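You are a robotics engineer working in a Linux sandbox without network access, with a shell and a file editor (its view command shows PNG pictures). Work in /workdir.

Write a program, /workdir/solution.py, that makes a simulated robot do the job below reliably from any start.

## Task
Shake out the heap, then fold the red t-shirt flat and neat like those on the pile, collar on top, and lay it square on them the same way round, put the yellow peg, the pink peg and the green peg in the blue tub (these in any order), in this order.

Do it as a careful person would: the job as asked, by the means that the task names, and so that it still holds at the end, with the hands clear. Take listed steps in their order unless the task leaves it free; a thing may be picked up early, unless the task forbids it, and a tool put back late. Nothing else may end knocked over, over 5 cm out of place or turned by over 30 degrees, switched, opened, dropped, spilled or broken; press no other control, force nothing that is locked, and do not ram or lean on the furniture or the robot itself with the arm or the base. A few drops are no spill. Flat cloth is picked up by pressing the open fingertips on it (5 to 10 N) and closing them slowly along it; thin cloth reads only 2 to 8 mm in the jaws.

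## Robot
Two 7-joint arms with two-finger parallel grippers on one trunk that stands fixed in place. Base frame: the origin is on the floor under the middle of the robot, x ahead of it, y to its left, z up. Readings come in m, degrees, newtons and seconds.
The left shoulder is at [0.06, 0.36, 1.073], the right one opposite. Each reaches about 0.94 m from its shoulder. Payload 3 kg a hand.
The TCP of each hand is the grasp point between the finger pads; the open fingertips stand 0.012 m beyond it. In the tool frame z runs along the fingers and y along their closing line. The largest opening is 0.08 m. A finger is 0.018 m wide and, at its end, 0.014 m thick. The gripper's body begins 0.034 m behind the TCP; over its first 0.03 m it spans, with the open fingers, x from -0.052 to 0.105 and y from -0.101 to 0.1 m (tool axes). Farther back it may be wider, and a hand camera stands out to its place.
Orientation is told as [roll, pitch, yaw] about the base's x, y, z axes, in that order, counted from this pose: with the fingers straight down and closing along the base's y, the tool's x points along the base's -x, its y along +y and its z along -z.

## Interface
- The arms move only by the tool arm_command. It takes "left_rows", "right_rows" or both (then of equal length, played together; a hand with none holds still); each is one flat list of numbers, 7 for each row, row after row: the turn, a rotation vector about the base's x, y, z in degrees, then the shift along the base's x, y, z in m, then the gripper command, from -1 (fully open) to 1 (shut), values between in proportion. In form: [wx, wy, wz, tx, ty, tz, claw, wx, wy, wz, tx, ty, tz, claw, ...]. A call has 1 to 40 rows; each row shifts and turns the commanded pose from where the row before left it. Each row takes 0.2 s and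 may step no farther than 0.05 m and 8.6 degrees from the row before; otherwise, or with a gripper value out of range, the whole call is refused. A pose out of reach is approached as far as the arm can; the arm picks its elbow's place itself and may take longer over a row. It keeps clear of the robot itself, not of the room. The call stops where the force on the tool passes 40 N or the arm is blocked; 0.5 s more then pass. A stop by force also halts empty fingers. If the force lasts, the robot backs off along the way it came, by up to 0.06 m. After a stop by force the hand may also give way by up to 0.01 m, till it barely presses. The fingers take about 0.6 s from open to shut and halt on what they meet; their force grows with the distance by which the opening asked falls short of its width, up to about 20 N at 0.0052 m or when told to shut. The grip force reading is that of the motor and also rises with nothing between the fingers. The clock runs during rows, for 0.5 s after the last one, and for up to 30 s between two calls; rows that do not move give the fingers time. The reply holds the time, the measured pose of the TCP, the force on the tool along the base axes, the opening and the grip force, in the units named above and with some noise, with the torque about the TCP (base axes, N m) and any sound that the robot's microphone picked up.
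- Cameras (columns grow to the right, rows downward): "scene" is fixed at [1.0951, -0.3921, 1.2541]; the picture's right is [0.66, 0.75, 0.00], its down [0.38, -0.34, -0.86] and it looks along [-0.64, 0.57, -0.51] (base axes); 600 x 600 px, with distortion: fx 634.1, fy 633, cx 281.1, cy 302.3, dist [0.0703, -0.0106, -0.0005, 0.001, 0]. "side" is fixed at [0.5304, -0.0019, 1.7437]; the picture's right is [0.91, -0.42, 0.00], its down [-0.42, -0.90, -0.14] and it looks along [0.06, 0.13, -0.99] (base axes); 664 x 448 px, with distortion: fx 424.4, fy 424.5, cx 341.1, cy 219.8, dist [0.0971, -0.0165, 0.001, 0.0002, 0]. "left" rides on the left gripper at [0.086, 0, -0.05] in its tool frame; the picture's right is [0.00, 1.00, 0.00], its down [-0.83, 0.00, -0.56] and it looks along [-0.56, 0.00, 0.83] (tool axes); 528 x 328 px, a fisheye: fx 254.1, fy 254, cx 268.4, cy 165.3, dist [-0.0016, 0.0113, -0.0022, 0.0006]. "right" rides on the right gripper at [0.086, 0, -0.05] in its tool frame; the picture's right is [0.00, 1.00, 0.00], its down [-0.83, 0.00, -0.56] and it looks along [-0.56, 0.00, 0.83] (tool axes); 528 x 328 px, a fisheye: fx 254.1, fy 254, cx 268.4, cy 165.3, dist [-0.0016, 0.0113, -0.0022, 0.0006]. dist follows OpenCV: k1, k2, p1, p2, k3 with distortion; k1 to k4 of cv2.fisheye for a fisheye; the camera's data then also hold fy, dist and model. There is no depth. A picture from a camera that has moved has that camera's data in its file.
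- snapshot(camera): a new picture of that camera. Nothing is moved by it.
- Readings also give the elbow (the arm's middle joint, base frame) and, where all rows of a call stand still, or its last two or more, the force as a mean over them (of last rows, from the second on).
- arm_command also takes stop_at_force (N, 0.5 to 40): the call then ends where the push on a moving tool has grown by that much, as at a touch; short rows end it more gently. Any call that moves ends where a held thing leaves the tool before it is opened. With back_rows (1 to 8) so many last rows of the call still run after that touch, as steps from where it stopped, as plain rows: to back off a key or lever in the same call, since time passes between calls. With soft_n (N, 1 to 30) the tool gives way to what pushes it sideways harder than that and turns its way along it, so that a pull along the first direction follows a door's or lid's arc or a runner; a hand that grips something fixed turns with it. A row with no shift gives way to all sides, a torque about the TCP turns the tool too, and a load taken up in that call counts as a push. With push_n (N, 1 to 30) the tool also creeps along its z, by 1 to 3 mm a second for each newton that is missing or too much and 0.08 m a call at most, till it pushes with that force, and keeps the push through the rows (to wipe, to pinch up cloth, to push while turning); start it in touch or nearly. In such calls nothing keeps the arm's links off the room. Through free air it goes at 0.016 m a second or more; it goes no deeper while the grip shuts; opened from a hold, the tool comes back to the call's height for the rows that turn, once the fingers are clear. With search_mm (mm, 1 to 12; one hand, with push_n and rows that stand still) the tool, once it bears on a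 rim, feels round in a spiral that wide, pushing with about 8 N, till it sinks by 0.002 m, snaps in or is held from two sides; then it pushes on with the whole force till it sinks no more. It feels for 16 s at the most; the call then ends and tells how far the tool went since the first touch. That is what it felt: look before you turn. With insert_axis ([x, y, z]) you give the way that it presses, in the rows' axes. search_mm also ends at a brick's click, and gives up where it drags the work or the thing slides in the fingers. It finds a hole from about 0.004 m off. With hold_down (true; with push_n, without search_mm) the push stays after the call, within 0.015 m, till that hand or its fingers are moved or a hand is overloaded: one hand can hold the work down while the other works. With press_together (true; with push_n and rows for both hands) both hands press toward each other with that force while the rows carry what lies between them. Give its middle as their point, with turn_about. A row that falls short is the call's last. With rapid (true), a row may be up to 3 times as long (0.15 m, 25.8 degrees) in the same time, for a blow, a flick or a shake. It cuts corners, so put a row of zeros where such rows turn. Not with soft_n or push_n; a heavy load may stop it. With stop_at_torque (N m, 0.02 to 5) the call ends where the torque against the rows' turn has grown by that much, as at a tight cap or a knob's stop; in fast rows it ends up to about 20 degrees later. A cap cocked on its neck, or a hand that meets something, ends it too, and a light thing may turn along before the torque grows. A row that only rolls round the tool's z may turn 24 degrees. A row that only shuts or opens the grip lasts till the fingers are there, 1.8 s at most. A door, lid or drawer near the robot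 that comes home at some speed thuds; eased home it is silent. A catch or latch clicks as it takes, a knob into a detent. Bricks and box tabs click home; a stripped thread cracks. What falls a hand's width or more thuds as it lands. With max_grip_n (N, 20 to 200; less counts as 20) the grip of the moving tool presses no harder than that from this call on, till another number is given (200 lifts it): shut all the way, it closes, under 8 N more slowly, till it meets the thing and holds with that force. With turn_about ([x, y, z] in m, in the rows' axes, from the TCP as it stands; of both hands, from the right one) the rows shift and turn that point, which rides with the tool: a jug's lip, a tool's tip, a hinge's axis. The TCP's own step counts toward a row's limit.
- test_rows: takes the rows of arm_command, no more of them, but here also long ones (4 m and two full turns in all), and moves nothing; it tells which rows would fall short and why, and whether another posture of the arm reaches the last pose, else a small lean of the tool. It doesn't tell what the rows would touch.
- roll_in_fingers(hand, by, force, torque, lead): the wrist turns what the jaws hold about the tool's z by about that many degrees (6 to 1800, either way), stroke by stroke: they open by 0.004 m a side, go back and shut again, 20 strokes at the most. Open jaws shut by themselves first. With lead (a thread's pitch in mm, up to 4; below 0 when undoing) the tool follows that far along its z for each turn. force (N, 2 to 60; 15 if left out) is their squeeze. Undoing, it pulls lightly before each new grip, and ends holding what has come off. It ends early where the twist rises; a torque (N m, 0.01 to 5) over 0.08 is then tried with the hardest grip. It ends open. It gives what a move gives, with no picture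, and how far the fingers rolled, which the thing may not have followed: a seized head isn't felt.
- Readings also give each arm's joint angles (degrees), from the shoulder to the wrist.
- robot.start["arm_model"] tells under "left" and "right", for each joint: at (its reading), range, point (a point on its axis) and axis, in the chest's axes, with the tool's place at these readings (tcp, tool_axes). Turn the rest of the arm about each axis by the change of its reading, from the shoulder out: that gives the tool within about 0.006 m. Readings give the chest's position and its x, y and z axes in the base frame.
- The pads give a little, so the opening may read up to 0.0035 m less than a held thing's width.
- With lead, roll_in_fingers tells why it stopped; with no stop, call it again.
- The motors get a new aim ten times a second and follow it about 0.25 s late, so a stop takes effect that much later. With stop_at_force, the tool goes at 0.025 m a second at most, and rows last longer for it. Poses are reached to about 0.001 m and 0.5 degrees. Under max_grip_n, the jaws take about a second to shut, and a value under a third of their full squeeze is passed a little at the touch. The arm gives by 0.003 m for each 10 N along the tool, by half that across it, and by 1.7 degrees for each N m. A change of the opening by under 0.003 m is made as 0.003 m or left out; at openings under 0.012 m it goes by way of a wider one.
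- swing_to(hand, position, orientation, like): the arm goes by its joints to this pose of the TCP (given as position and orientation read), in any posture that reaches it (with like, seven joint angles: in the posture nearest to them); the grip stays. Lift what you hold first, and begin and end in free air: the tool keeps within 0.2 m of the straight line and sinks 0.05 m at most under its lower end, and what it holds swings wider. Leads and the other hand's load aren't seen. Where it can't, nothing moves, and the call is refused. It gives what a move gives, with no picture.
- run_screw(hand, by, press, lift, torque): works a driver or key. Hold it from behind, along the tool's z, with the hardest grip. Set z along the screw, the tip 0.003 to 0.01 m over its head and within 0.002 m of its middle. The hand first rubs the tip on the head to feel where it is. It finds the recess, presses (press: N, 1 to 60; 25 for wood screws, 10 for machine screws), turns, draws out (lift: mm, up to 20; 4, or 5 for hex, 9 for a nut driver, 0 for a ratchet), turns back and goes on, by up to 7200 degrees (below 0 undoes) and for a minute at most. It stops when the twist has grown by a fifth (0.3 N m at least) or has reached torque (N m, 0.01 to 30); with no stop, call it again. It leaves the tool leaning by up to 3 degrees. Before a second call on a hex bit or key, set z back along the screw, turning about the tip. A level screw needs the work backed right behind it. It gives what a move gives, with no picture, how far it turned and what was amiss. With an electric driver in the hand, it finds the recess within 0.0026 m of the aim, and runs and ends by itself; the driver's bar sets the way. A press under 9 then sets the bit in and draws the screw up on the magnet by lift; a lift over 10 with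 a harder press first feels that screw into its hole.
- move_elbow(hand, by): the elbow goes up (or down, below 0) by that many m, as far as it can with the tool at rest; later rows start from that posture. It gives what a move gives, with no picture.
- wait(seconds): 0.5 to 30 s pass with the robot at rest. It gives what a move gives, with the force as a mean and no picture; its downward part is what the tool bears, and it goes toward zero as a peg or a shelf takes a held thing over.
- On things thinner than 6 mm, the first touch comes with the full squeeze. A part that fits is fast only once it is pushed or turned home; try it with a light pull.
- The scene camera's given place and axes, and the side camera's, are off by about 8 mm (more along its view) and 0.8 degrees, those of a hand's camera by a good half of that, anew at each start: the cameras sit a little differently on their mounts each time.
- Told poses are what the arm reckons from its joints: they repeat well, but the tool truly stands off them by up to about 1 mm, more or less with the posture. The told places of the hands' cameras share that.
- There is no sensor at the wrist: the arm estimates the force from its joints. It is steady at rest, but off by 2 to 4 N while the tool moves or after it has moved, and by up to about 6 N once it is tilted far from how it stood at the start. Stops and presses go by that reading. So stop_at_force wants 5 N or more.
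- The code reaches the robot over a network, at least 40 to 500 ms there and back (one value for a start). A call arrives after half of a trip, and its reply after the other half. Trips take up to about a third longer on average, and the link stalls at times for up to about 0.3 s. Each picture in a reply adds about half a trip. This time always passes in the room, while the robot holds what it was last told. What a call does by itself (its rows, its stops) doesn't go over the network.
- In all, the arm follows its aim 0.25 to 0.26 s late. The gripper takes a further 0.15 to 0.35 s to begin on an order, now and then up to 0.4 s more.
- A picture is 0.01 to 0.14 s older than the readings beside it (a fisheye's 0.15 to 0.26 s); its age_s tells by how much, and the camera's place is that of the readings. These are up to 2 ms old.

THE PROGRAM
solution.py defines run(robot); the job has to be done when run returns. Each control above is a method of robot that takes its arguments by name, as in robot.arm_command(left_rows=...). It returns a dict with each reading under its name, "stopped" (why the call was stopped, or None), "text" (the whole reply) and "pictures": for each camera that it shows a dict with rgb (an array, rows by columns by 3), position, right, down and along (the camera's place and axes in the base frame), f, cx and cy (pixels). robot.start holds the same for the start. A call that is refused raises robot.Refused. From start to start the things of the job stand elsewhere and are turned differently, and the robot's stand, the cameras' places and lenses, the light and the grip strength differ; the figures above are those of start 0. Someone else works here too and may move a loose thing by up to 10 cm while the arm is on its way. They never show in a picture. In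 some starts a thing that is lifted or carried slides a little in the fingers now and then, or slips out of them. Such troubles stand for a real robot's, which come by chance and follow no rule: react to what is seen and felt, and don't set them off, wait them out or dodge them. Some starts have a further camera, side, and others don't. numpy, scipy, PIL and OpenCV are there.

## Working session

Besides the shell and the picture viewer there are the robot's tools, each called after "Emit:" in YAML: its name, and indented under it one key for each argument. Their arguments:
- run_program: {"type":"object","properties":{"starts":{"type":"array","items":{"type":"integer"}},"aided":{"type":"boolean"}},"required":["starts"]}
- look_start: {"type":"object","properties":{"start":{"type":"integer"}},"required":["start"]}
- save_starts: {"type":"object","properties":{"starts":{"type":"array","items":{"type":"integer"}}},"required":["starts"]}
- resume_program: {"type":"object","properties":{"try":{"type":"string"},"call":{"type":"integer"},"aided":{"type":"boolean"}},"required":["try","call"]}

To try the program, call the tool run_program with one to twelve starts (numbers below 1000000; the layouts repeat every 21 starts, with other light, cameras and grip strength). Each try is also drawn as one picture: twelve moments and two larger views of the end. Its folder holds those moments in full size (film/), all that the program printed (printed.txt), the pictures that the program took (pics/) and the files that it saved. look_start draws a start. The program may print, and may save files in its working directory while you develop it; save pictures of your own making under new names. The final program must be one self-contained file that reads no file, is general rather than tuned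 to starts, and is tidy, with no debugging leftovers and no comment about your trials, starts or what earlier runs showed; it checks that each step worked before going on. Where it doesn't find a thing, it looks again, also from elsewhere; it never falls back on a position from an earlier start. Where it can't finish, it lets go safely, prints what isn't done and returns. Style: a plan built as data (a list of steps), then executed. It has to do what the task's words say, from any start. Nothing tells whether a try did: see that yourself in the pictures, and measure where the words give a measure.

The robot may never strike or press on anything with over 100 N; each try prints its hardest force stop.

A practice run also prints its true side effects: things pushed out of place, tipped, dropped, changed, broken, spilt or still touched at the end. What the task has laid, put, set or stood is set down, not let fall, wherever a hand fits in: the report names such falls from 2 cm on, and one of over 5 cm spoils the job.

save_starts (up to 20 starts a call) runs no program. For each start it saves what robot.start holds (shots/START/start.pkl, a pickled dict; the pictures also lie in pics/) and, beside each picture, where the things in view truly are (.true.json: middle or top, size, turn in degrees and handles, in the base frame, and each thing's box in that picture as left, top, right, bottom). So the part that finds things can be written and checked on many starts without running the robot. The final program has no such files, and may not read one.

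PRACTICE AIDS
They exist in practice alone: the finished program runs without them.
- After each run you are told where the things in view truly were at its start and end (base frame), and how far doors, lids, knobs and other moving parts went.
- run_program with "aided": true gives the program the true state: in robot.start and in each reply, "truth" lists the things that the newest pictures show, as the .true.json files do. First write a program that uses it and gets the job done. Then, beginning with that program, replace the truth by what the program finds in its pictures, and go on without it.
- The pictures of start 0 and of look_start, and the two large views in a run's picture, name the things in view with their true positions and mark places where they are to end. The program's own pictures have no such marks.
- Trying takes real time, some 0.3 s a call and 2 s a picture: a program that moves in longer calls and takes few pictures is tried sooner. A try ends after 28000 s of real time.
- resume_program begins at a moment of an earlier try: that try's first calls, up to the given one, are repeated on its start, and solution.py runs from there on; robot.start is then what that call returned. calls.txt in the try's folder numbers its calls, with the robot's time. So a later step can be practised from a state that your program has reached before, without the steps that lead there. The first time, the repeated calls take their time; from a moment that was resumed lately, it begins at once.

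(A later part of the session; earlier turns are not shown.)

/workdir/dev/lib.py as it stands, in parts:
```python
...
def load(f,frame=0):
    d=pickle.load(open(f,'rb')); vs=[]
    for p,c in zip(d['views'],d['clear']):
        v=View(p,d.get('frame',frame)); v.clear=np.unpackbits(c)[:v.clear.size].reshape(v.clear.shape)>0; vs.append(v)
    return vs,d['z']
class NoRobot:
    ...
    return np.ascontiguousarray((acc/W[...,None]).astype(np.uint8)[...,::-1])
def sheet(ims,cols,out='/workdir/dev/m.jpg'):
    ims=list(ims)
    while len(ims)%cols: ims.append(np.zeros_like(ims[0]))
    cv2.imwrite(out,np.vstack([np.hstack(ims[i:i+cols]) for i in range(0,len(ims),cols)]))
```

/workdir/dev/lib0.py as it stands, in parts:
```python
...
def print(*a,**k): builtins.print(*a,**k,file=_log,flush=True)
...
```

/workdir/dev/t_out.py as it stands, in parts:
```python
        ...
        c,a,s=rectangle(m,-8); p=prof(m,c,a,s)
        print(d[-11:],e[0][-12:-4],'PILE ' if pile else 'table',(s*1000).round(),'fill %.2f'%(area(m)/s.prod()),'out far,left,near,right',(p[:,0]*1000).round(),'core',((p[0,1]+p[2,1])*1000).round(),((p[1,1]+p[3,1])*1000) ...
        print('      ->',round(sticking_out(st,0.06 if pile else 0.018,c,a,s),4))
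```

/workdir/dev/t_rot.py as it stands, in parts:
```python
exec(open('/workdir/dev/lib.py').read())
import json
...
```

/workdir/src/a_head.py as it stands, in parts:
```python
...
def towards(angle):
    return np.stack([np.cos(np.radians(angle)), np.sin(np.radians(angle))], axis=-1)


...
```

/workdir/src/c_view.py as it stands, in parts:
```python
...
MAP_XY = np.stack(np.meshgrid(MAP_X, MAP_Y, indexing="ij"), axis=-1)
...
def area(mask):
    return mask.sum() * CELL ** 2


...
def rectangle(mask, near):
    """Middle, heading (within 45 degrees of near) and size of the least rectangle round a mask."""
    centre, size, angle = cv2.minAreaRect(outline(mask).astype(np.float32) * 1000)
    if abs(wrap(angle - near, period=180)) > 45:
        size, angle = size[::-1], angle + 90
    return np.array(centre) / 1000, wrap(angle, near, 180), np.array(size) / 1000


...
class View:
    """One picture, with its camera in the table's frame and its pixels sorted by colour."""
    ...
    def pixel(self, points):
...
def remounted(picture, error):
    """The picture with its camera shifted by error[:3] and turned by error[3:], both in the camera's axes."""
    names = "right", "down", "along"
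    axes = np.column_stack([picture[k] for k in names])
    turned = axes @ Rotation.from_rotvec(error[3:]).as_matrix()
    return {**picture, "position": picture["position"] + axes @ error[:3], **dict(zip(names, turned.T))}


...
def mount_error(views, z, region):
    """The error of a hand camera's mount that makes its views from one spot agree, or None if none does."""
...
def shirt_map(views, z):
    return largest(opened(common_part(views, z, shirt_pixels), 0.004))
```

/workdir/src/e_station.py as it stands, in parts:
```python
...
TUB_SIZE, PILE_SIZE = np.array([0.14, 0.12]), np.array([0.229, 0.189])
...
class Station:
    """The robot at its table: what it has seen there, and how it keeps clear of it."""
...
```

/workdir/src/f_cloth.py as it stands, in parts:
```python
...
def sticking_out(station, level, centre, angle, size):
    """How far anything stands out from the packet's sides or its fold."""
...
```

View /workdir/runs/051_start97/film.png

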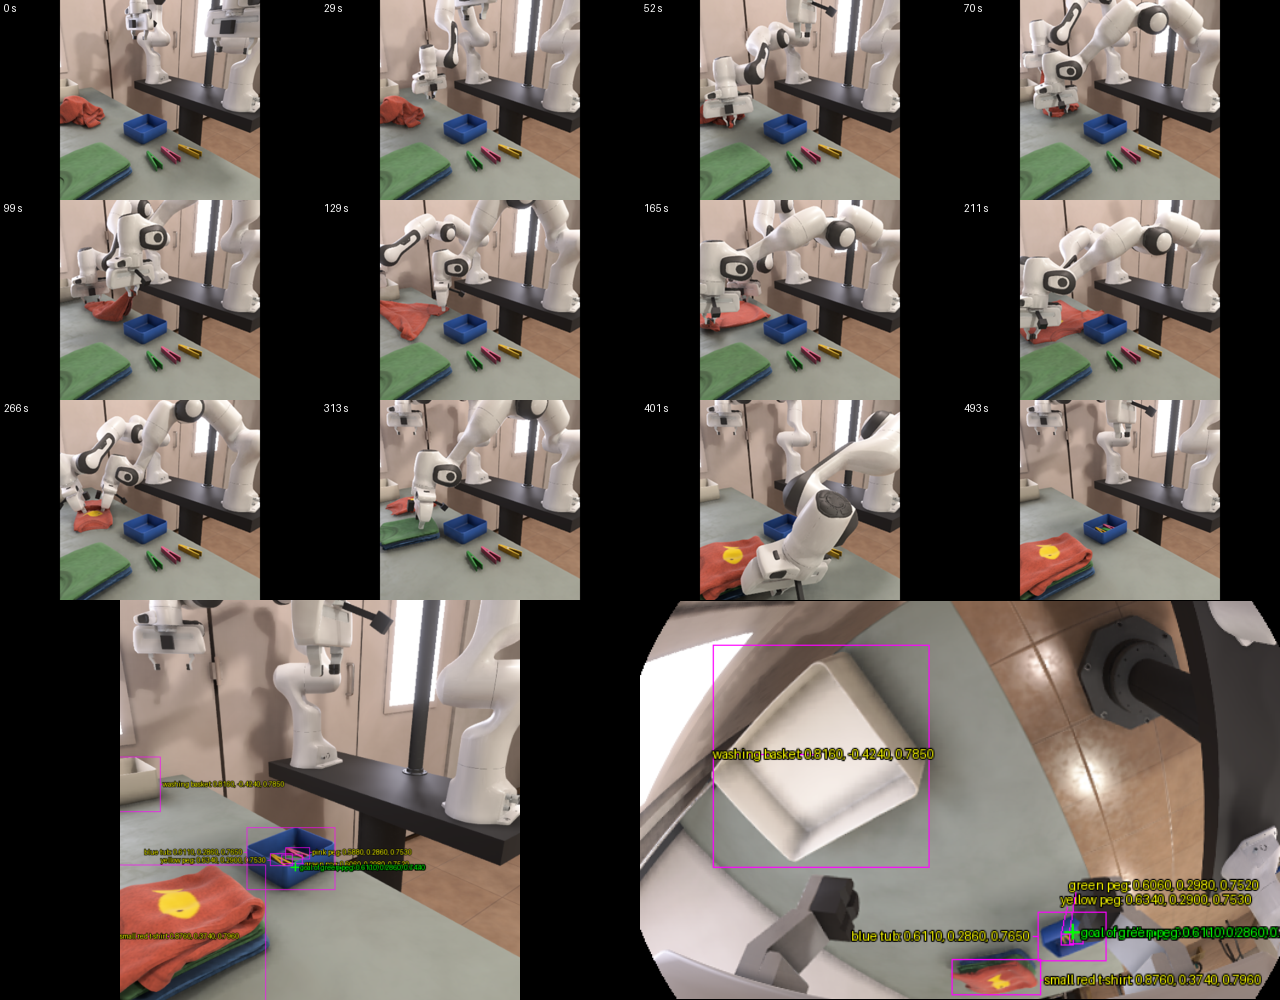

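```bash
cd /workdir; cat runs/051_start97/pics/265_left.json | head -c 900; echo; sed -n 1,252p src/c_view.py
```

```text
{"position": [0.5048, 0.3879, 1.1729], "right": [0.8658, 0.5002, -0.0056], "down": [0.4171, -0.7157, 0.5602], "along": [0.2763, -0.4873, -0.8284], "f": 254.1, "cx": 268.4, "cy": 165.3, "fy": 254.0, "dist": [-0.0016, 0.0113, -0.0022, 0.0006], "model": "fisheye", "age_s": 0.21}

# -------------------------------------------------------------------- vision

CELL = 0.002
MAP_X = np.arange(0.30, 1.20, CELL)
MAP_Y = np.arange(-0.80, 0.80, CELL)
MAP_XY = np.stack(np.meshgrid(MAP_X, MAP_Y, indexing="ij"), axis=-1)
# Colours as (hue from, hue to, least strength) in the plane of log(R/G), log(B/G),
# counted from the table's own colour.
COLOURS = {"red": (-23, 11, 0.30), "pink": (12, 55, 0.35), "yellow": (-100, -58, 0.45),
           "green": (-165, -112, 0.18), "blue": (100, 160, 0.35)}
MOUNT_SPREAD = np.repeat([0.005, 0.008], 3)      # how far a hand camera sits off its told place, in m and radians


def cell_of(xy):
    """Column and row of a place in a map."""
    return ((np.asarray(xy)[..., :2] - (MAP_X[0], MAP_Y[0])) / CELL)[..., ::-1]


def place_of(cell):
    return np.asarray(cell)[..., ::-1] * CELL + (MAP_X[0], MAP_Y[0])


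def sample(grid, xy):
    cell = cell_of(xy)
    return ndimage.map_coordinates(grid.astype(np.float32, copy=False), [cell[..., 1], cell[..., 0]],
                                   order=1, mode="nearest")


def disc(radius):
    size = 2 * int(round(radius / CELL)) + 1
    return cv2.getStructuringElement(cv2.MORPH_ELLIPSE, (size, size))


def opened(mask, radius):
    return cv2.morphologyEx(mask.astype(np.uint8), cv2.MORPH_OPEN, disc(radius)) > 0


def closed(mask, radius):
    return cv2.morphologyEx(mask.astype(np.uint8), cv2.MORPH_CLOSE, disc(radius)) > 0


def grown(mask, radius):
    return cv2.dilate(mask.astype(np.uint8), disc(radius)) > 0


def largest(mask):
    labels, count = ndimage.label(mask)
    return labels == np.bincount(labels[mask]).argmax() if count else mask


def area(mask):
    return mask.sum() * CELL ** 2


def pieces(mask):
    labels, count = ndimage.label(mask)
    return [labels == k + 1 for k in range(count)]


def middle(mask):
    return MAP_XY[mask].mean(axis=0)


def outline(mask):
    contours, _ = cv2.findContours(mask.astype(np.uint8), cv2.RETR_EXTERNAL, cv2.CHAIN_APPROX_NONE)
    return place_of(max(contours, key=len)[:, 0])


def rectangle(mask, near):
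    """Middle, heading (within 45 degrees of near) and size of the least rectangle round a mask."""
    centre, size, angle = cv2.minAreaRect(outline(mask).astype(np.float32) * 1000)
    if abs(wrap(angle - near, period=180)) > 45:
        size, angle = size[::-1], angle + 90
    return np.array(centre) / 1000, wrap(angle, near, 180), np.array(size) / 1000


def long_axis(mask):
    return heading(np.linalg.eigh(np.cov(MAP_XY[mask].T))[1][:, 1])


def rim_points(at, size):
    """Points all round the rectangles of this size at these places (x, y, heading)."""
    own = np.array([p for k in np.linspace(-0.5, 0.5, 13) for p in ((k, -0.5), (k, 0.5), (-0.5, k), (0.5, k))]) * size
    at = np.asarray(at)[..., None, :]
    return at[..., :2] + own[:, :1] * towards(at[..., 2]) + own[:, 1:] * towards(at[..., 2] + 90)


def polygon(points):
    """The map of the least convex shape round these points."""
    mask = np.zeros(MAP_XY.shape[:2], np.uint8)
    return cv2.fillConvexPoly(mask, cv2.convexHull(np.round(cell_of(points)).astype(np.int32)), 1) > 0


class View:
    """One picture, with its camera in the table's frame and its pixels sorted by colour."""

    def __init__(self, picture, frame, hidden_by=()):
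        back = turn(-frame)
        self.picture = picture
        self.position = back @ picture["position"]
        self.axes = back @ np.column_stack([picture[k] for k in ("right", "down", "along")])
        self.fisheye = picture.get("model") == "fisheye"
        self.rgb = cv2.GaussianBlur(picture["rgb"].astype(np.float32), (0, 0), 0.7)
        log = np.log(self.rgb + 8)
        chroma = log[..., [0, 2]] - log[..., [1]]
        self.clear = self._clear_pixels(hidden_by)
        greyish = self.clear & (np.abs(chroma - (-0.05, -0.04)).max(axis=2) < 0.1) & (self.rgb[..., 1] > 60)
        greenest = greyish & (chroma[..., 0] <= np.percentile(chroma[greyish, 0], 50)) if greyish.any() else greyish
        self.chroma = chroma - (np.median(chroma[greenest], axis=0) if greenest.any() else 0.0)
        self.brightness = self.rgb[..., 0] / min(np.percentile(self.rgb[greenest, 0], 90) if greenest.any() else 255, 225)
        self.hue = np.degrees(np.arctan2(self.chroma[..., 1], self.chroma[..., 0]))
        self.strength = np.linalg.norm(self.chroma, axis=2)

    def _clear_pixels(self, balls):
        """The pixels that show neither a hand camera's own fingers nor the other arm."""
        rows, columns = self.rgb.shape[:2]
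        clear = np.ones((rows, columns), np.uint8)
        if self.fisheye:
            v, u = np.mgrid[:rows, :columns]
            across = (u - self.picture["cx"]) / self.picture["f"]
            down = (v - self.picture["cy"]) / self.picture["f"]
            clear[(np.hypot(across, down) > 1.05) | (down > 0.52) | ((down > 0.21) & (np.abs(across) > 0.33))] = 0
        for *centre, radius in balls:
            ray = np.array(centre) - self.position
            if ray @ self.axes[:, 2] > 0.02 and np.linalg.norm(ray) > radius * 1.2:
                a = unit(np.cross(ray, (0.1, 0.2, 1.0)))
                b = unit(np.cross(ray, a))
                rim = [centre + 1.15 * radius * (a * np.cos(t) + b * np.sin(t)) for t in np.arange(0, 6.28, 0.4)]
                cv2.fillConvexPoly(clear, np.clip(self.pixel(rim), -5000, 5000).astype(np.int32), 0)
        return clear > 0

    def pixel(self, points):
        x, y, z = np.moveaxis((np.asarray(points) - self.position) @ self.axes, -1, 0)
        k = self.picture.get("dist", np.zeros(5))
        if self.fisheye:
            r = np.hypot(x, y) + 1e-9
            t = np.arctan2(r, z)
            scale = t * np.polyval([k[3], k[2], k[1], k[0], 1.0], np.minimum(t, 1.5) ** 2) / r
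        else:
            z = np.maximum(z, 1e-3)
            r2 = np.minimum((x * x + y * y) / (z * z), 2.0)
            scale = (1 + k[0] * r2 + k[1] * r2 * r2) / z
        return np.stack([self.picture["cx"] + self.picture["f"] * x * scale,
                         self.picture["cy"] + self.picture.get("fy", self.picture["f"]) * y * scale], axis=-1)

    def colour(self, name):
        low, high, least = COLOURS[name]
        return (self.hue > low) & (self.hue < high) & (self.strength > least) & self.clear

    def redness(self, low, high):
        """The pixels that are redder than the table by so much: pale things, too, stand out by this."""
        red = cv2.GaussianBlur(self.chroma[..., 0], (0, 0), 1.5)
        return (red > low) & (red < high) & self.clear

    def from_above(self, z, *images):
        """The images as maps of the level z."""
        uv = self.pixel(np.dstack([MAP_XY, np.full(MAP_XY.shape[:2], z)])).astype(np.float32)
        maps = [cv2.remap(image.astype(np.float32), uv, None, cv2.INTER_LINEAR) for image in images]
        return [m > 0.5 if image.dtype == bool else m for m, image in zip(maps, images)]


def remounted(picture, error):
    """The picture with its camera shifted by error[:3] and turned by error[3:], both in the camera's axes."""
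    names = "right", "down", "along"
    axes = np.column_stack([picture[k] for k in names])
    turned = axes @ Rotation.from_rotvec(error[3:]).as_matrix()
    return {**picture, "position": picture["position"] + axes @ error[:3], **dict(zip(names, turned.T))}


def same_corners(views, z, region):
    """The places at the level z where each of two views from one spot shows the same corners in this region."""
    details = []
    for view in views:
        grey, clear = view.from_above(z, np.log(view.rgb[..., 1] + 8), view.clear)
        detail = cv2.GaussianBlur(grey, (0, 0), 1.0) - cv2.GaussianBlur(grey, (0, 0), 6.0)
        details.append(np.clip(128 + 250 * detail, 0, 255).astype(np.uint8))
        region = region & ~grown(~clear, 0.03)
    corners = cv2.goodFeaturesToTrack(details[0], 80, 0.05, 8, mask=region.astype(np.uint8), blockSize=9)
    if corners is None:
        return np.zeros((2, 0, 2))
    tracked, found, _ = cv2.calcOpticalFlowPyrLK(*details, corners, None, winSize=(25, 25), maxLevel=2)
    return place_of(np.stack([corners, tracked])[:, found.ravel() > 0, 0])


def mount_error(views, z, region):
    """The error of a hand camera's mount that makes its views from one spot agree, or None if none does."""
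    pairs = [(pair, same_corners(pair, z, region)) for pair in itertools.combinations(views, 2)]

    def truly(view, places, error):
        turned = view.axes @ Rotation.from_rotvec(error[3:]).as_matrix() @ view.axes.T
        rays, origin = (np.insert(places, 2, z, axis=1) - view.position) @ turned.T, view.position + view.axes @ error[:3]
        return origin[:2] + rays[:, :2] * (z - origin[2]) / rays[:, 2:]

    def misses(size):
        error = size * MOUNT_SPREAD
        apart = np.vstack([truly(a, p, error) - truly(b, q, error) for (a, b), (p, q) in pairs]).ravel() / 0.002
        return np.append(size, np.sign(apart) * np.sqrt(np.log1p(apart ** 2)))

    fit = optimize.least_squares(misses, np.zeros(6))
    note('MOUNT', fit.x * MOUNT_SPREAD * 1000, len(fit.fun), np.median(np.abs(fit.fun)))  #dev
    return fit.x * MOUNT_SPREAD if len(fit.fun) > 80 and np.median(np.abs(fit.fun)) < 0.8 else None


def common_part(views, z, pixels):
    """The map of what some view shows as pixels(view) at the level z, and no view shows otherwise."""
    some, denied = np.zeros((2, *MAP_XY.shape[:2]), bool)
    for view in views:
        shown, clear = view.from_above(z, pixels(view), view.clear)
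        some |= shown
        denied |= clear & ~shown
    return some & ~denied


def footprint(views, low, high, pixels):
    """The map of a thing with upright sides between two levels."""
    return common_part(views, low, pixels) & common_part(views, high, pixels)


def near_edge(views, z):
    """Heading and distance of the straight line that has the table beyond it and none before it, or None."""
    off, on = (sum(view.from_above(z, view.redness(*limits))[0].astype(np.float32) for view in views)
               for limits in ((0.05, 9.0), (-0.05, 0.05)))
    distances, along = np.arange(0.3, 0.8, CELL), np.arange(-0.6, 0.6, 0.01)

    def best(angle):
        xy = distances[:, None, None] * towards(angle) + along[:, None] * towards(angle + 90)
        before, beyond = (sample(np.pad(grid[1:-1, 1:-1], 1), xy) for grid in (off, on))
        score = sum((np.roll(before, k, axis=0) * np.roll(beyond, -k, axis=0)).sum(axis=1) for k in (1, 2, 3, 5))
        return score[5:-5].max(), angle, distances[5 + score[5:-5].argmax()]

    rough = max(best(angle) for angle in range(-60, 61, 2))[1]
    score, angle, distance = max(best(rough + more) for more in np.arange(-1.5, 1.6, 0.25))
    return (angle, distance) if score >= 60 else None


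def pale_pixels(view):
    """What is white or beige, and so redder or much brighter than the table."""
    pale = view.redness(0.055, 0.25) | (view.brightness > 1.12) & view.clear
    return ndimage.binary_opening(pale & ~ndimage.binary_dilation(view.strength > 0.3, iterations=5))


def shirt_pixels(view):
    """The red cloth with its print."""
    red = ndimage.binary_opening(view.colour("red"))
    warm = (view.hue > -100) & (view.hue < 0) & (view.strength > 0.6) & view.clear
    return ndimage.binary_fill_holes(ndimage.binary_propagation(red, mask=red | warm))


def shirt_map(views, z):
    return largest(opened(common_part(views, z, shirt_pixels), 0.004))
```

```bash
cd /workdir; python3 - <<'E'
import cv2,glob,numpy as np
ims=[]
for n in [95,96,97,98,99,101,102,103,104,105,106]:
    f=sorted(glob.glob(f'runs/051_start{n}/film/*.png'))[-1]
    im=cv2.imread(f); print(n,im.shape)
    im=cv2.resize(im,(480,480)); cv2.putText(im,str(n),(5,25),0,0.9,(255,255,255),2); ims.append(im)
ims.append(np.zeros_like(ims[0]))
cv2.imwrite('dev/m.jpg',np.vstack([np.hstack(ims[i:i+4]) for i in range(0,12,4)]),[1,92])
E
```

```text
95 (400, 640, 3)
96 (400, 640, 3)
97 (400, 640, 3)
98 (400, 640, 3)
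99 (400, 640, 3)
101 (400, 640, 3)
102 (400, 640, 3)
103 (400, 640, 3)
104 (400, 640, 3)
105 (400, 640, 3)
106 (400, 640, 3)
```

View /workdir/dev/m.jpg

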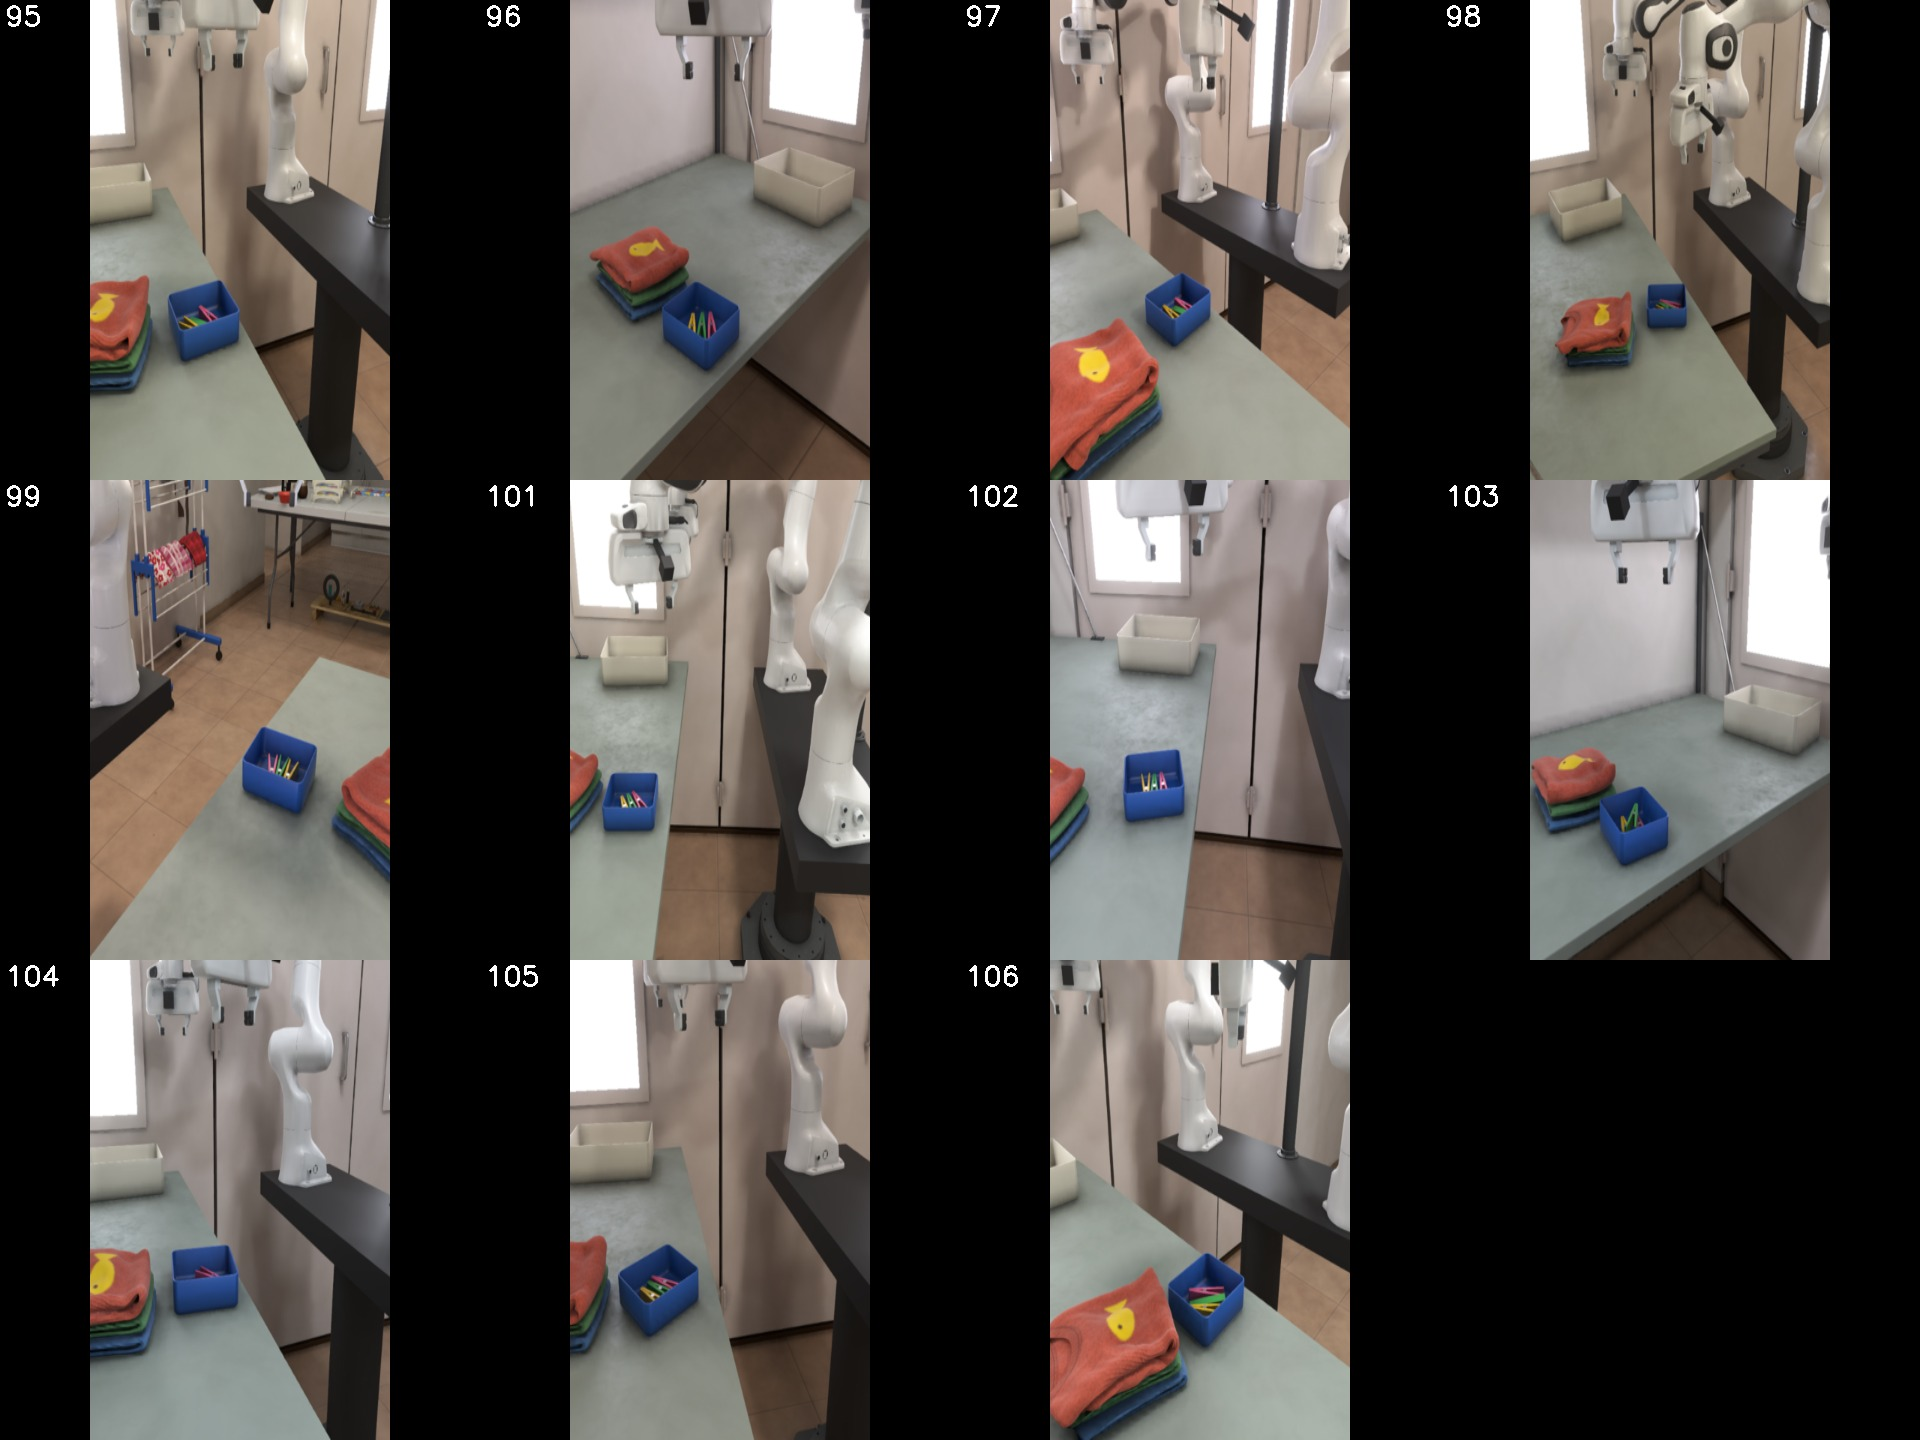

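```bash
cd /workdir; cat > dev/t_end.py <<'E'
import sys,json
exec(open('/workdir/dev/lib.py').read())
from PIL import Image
def pic(f):
    d=json.load(open(f[:-4]+'.json')); d={k:(np.array(v) if isinstance(v,list) else v) for k,v in d.items()}; d['rgb']=np.array(Image.open(f).convert('RGB')); return d
def mount(run):
    fs=sorted(glob.glob(run+'/pics/*_left.png'),key=lambda f:int(os.path.basename(f).split('_')[0]))
    ps=[pic(f) for f in fs]
    for i in range(len(ps)-3):
        if np.ptp([p['position'] for p in ps[i:i+4]],axis=0).max()<0.006:
            vs=[View(p,0) for p in ps[i:i+4]]
            near=np.linalg.norm(MAP_XY-vs[0].position[:2],axis=2)<0.62
            return fs,ps,mount_error(vs,0.77,near&(MAP_XY[...,0]>0.545))
ims=[];raws=[]
for n in sys.argv[2:]:
    run=f'/workdir/runs/{sys.argv[1]}_start{n}'
    fs,ps,e=mount(run)
    cand=[(f,p) for f,p in zip(fs,ps) if abs(p['right'][1])>0.97 and 1.1<p['position'][2]<1.2 and p['position'][0]>0.7]
    f,p=cand[-1]; v=View(remounted(p,e),0); z=0.74+0.06
    m=shirt_map([v],z); c,a,s=rectangle(m,0.0)
    st=Station(NoRobot()); st.views=[v]
    out=sticking_out(st,0.06,c,a,s)
    print(n,os.path.basename(f),'cam',p['position'],'middle',c,'ang %.1f'%a,'size',s,'fill %.2f'%(area(m)/s.prod()),'out %.3f'%out)
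    g=np.arange(-0.17,0.17,0.0008); X,Y=np.meshgrid(-g,-g,indexing='ij')
    xy=c+X[...,None]*towards(a)+Y[...,None]*towards(a+90)
    uv=v.pixel(np.dstack([xy,np.full(X.shape,z)])).astype(np.float32)
    im=np.ascontiguousarray(cv2.remap(p['rgb'],uv,None,cv2.INTER_CUBIC)[...,::-1]); k=len(g)//2
    h,w=(PILE_SIZE/2/0.0008).astype(int); cv2.rectangle(im,(k-w,k-h),(k+w,k+h),(255,255,255),1)
    cv2.putText(im,n,(5,25),0,0.8,(255,255,255),2); ims.append(im)
sheet(ims,4)
E
python3 dev/t_end.py 051 95 96 97 98 99 101 102 103 104 105 106
```

```text
Traceback (most recent call last):
  File "/workdir/dev/t_end.py", line 19, in <module>
    f,p=cand[-1]; v=View(remounted(p,e),0); z=0.74+0.06
        ~~~~^^^^
IndexError: list index out of range
```

View /workdir/dev/m.jpg

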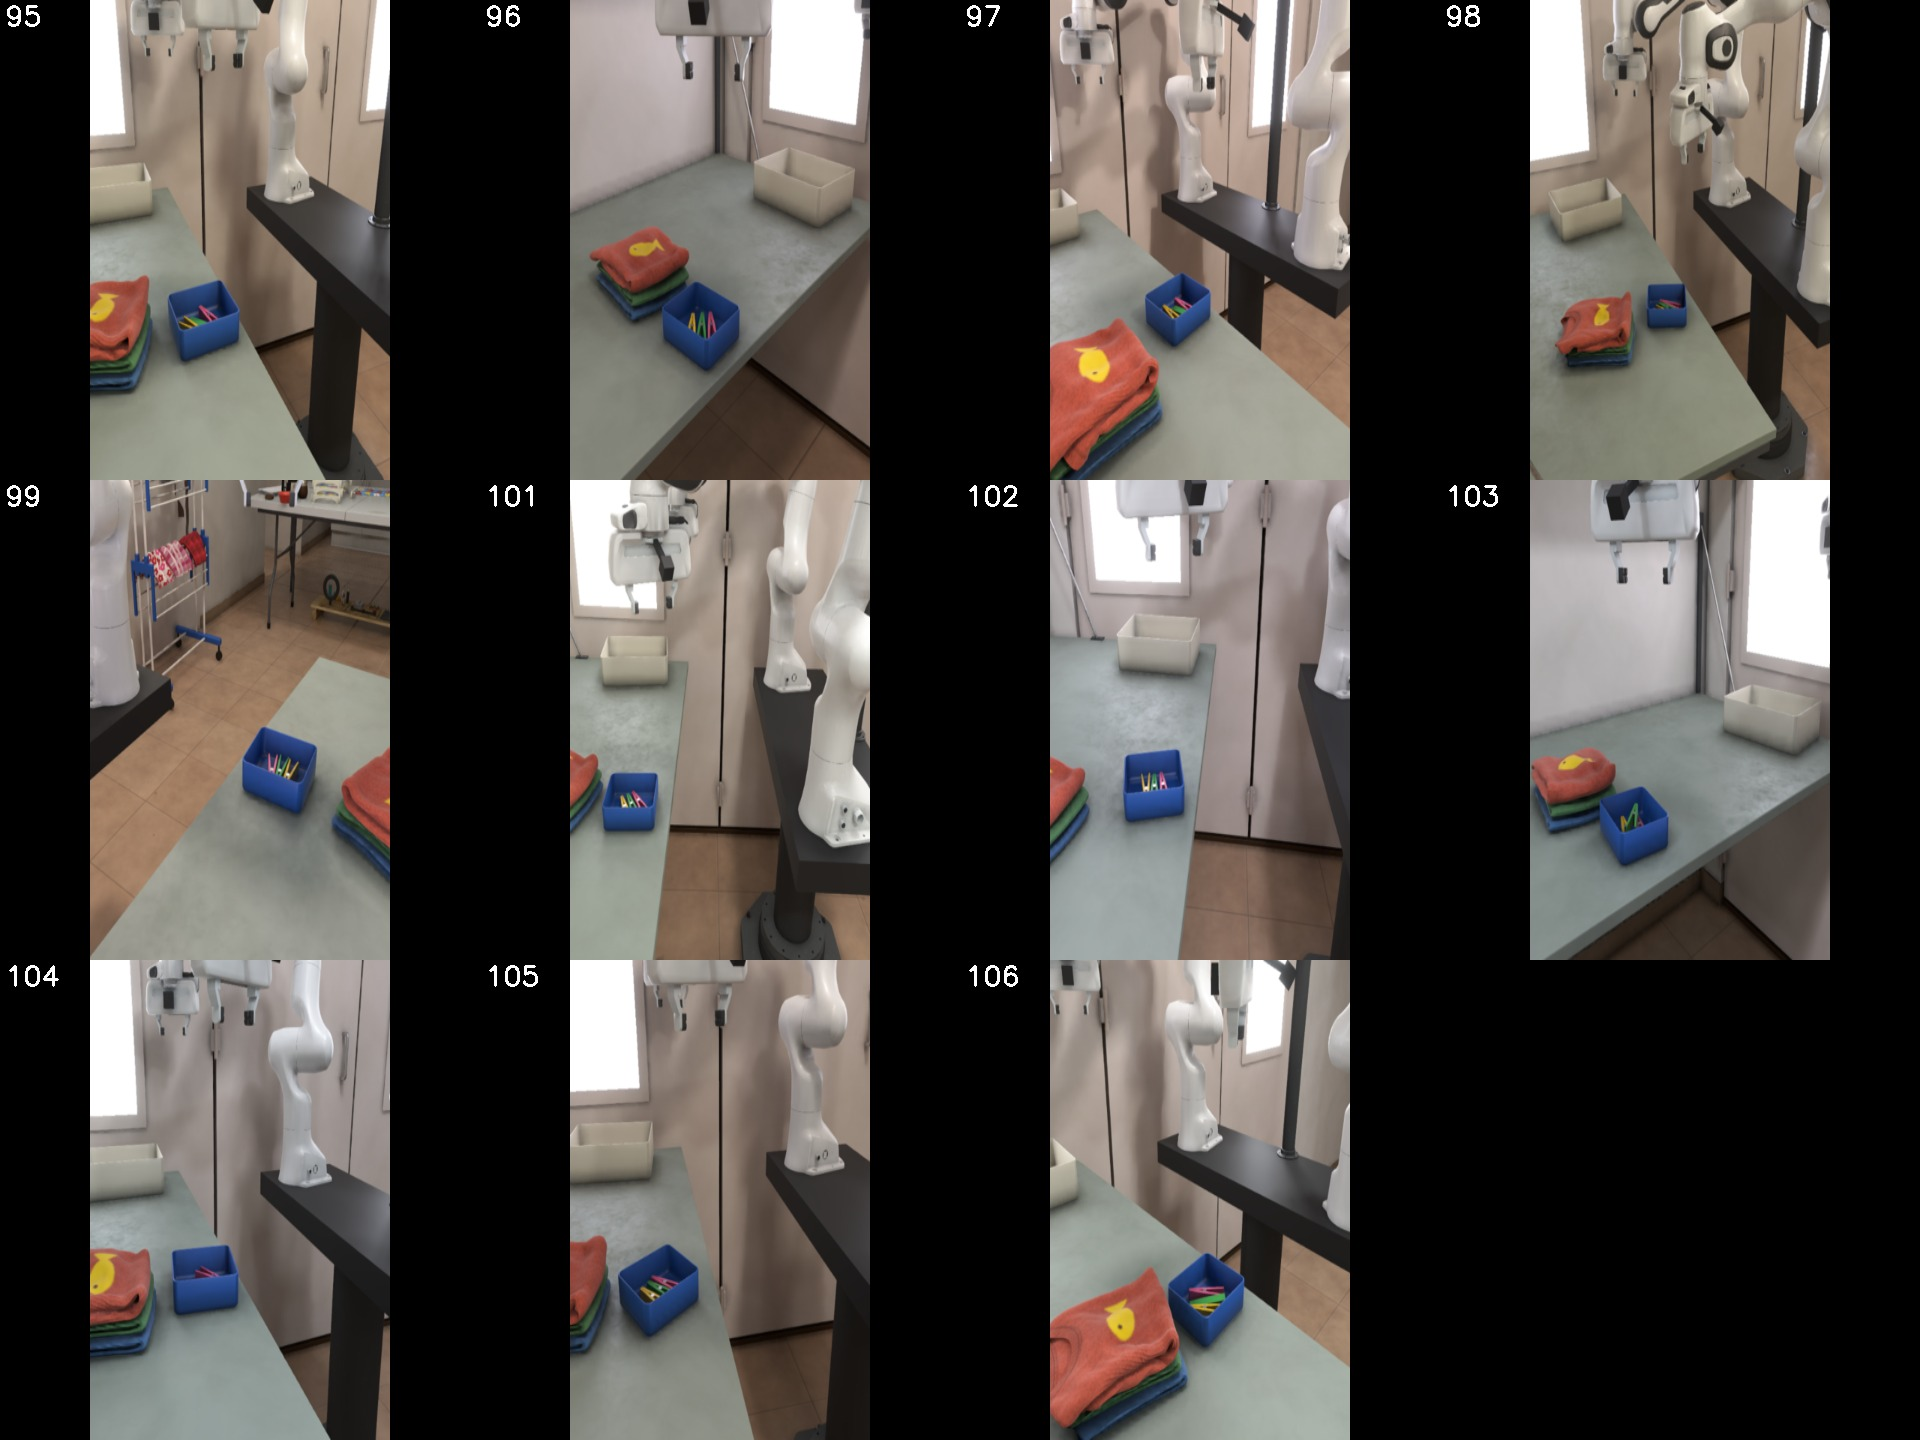

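```bash
cd /workdir; python3 - <<'E'
import glob,json,os
for n in (95,):
    fs=sorted(glob.glob(f'runs/051_start{n}/pics/*_left.json'))
    for f in fs[-22:]:
        d=json.load(open(f)); print(os.path.basename(f),d['position'],d['right'])
E
```

```text
147_left.json [0.6774, 0.1548, 1.2224] [1.0, 0.0005, -0.0027]
151_left.json [0.4652, 0.187, 1.2119] [-0.0032, 1.0, 0.002]
153_left.json [0.6668, 0.2384, 1.1705] [0.0064, 1.0, 0.0001]
164_left.json [0.4659, 0.1876, 1.2117] [0.0017, 1.0, -0.001]
166_left.json [0.5683, 0.0661, 1.172] [-0.0009, 1.0, -0.0019]
168_left.json [0.6776, 0.1556, 1.2221] [1.0, 0.0023, 0.0001]
182_left.json [0.5641, 0.0679, 1.1911] [0.0042, 1.0, -0.0058]
185_left.json [0.4653, 0.1857, 1.2118] [-0.0035, 1.0, 0.0032]
187_left.json [0.5702, 0.0673, 1.1727] [-0.0042, 1.0, 0.0027]
193_left.json [0.4643, 0.1865, 1.2132] [-0.0057, 1.0, 0.0007]
195_left.json [0.639, 0.2115, 1.1717] [-0.0058, 1.0, -0.0012]
198_left.json [0.6369, 0.4328, 1.1208] [1.0, 0.0096, 0.0033]
201_left.json [0.5456, 0.4953, 0.9324] [0.9927, 0.1199, -0.003]
203_left.json [0.5387, 0.5353, 0.9317] [0.9906, 0.1365, -0.0031]
213_left.json [0.6098, 0.4738, 1.1218] [1.0, -0.0032, 0.0006]
216_left.json [0.6386, 0.4326, 1.1222] [1.0, -0.0011, -0.004]
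218_left.json [0.556, 0.4909, 0.9314] [0.6652, 0.7467, -0.0032]
228_left.json [0.6084, 0.4741, 1.1224] [1.0, -0.0036, -0.0023]
231_left.json [0.638, 0.432, 1.1217] [1.0, -0.0035, -0.0022]
233_left.json [0.6678, 0.4815, 0.9316] [0.9891, 0.1467, 0.0049]
243_left.json [0.6077, 0.473, 1.1229] [1.0, 0.0074, 0.0007]
251_left.json [0.5045, 0.3034, 1.1724] [0.8661, 0.4998, -0.0032]
```

```bash
cd /workdir; sed -i "s/1.1<p\['position'\]\[2\]<1.2 and p\['position'\]\[0\]>0.7/1.16<p['position'][2]<1.185 and p['position'][0]>0.58/" dev/t_end.py; python3 dev/t_end.py 051 95 96 97 98 99 101 102 103 104 105 106
```

```text
95 195_left.png cam [0.639 0.211 1.172] middle [0.843 0.203] ang -22.1 size [0.223 0.194] fill 0.90 out 0.006
96 353_left.png cam [0.642 0.216 1.173] middle [0.85  0.213] ang -5.7 size [0.218 0.188] fill 0.90 out 0.009
97 212_left.png cam [0.674 0.373 1.172] middle [0.882 0.377] ang -4.5 size [0.222 0.194] fill 0.89 out 0.010
98 215_left.png cam [0.684 0.259 1.172] middle [0.888 0.253] ang -22.4 size [0.223 0.202] fill 0.89 out 0.009
99 235_left.png cam [0.684 0.342 1.172] middle [0.9   0.342] ang -10.6 size [0.238 0.191] fill 0.82 out 0.008
101 221_left.png cam [0.656 0.337 1.171] middle [0.853 0.333] ang -13.8 size [0.228 0.196] fill 0.86 out 0.009
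102 237_left.png cam [0.684 0.289 1.171] middle [0.888 0.282] ang -18.4 size [0.216 0.179] fill 0.93 out 0.007
103 208_left.png cam [0.668 0.386 1.172] middle [0.873 0.38 ] ang -8.1 size [0.226 0.192] fill 0.89 out 0.006
104 239_left.png cam [0.635 0.243 1.172] middle [0.836 0.238] ang -8.9 size [0.219 0.19 ] fill 0.90 out 0.007
105 330_left.png cam [0.67  0.175 1.172] middle [0.874 0.173] ang -8.0 size [0.231 0.184] fill 0.90 out 0.007
106 360_left.png cam [0.652 0.235 1.172] middle [0.851 0.234] ang -19.2 size [0.227 0.189] fill 0.89 out 0.011
```

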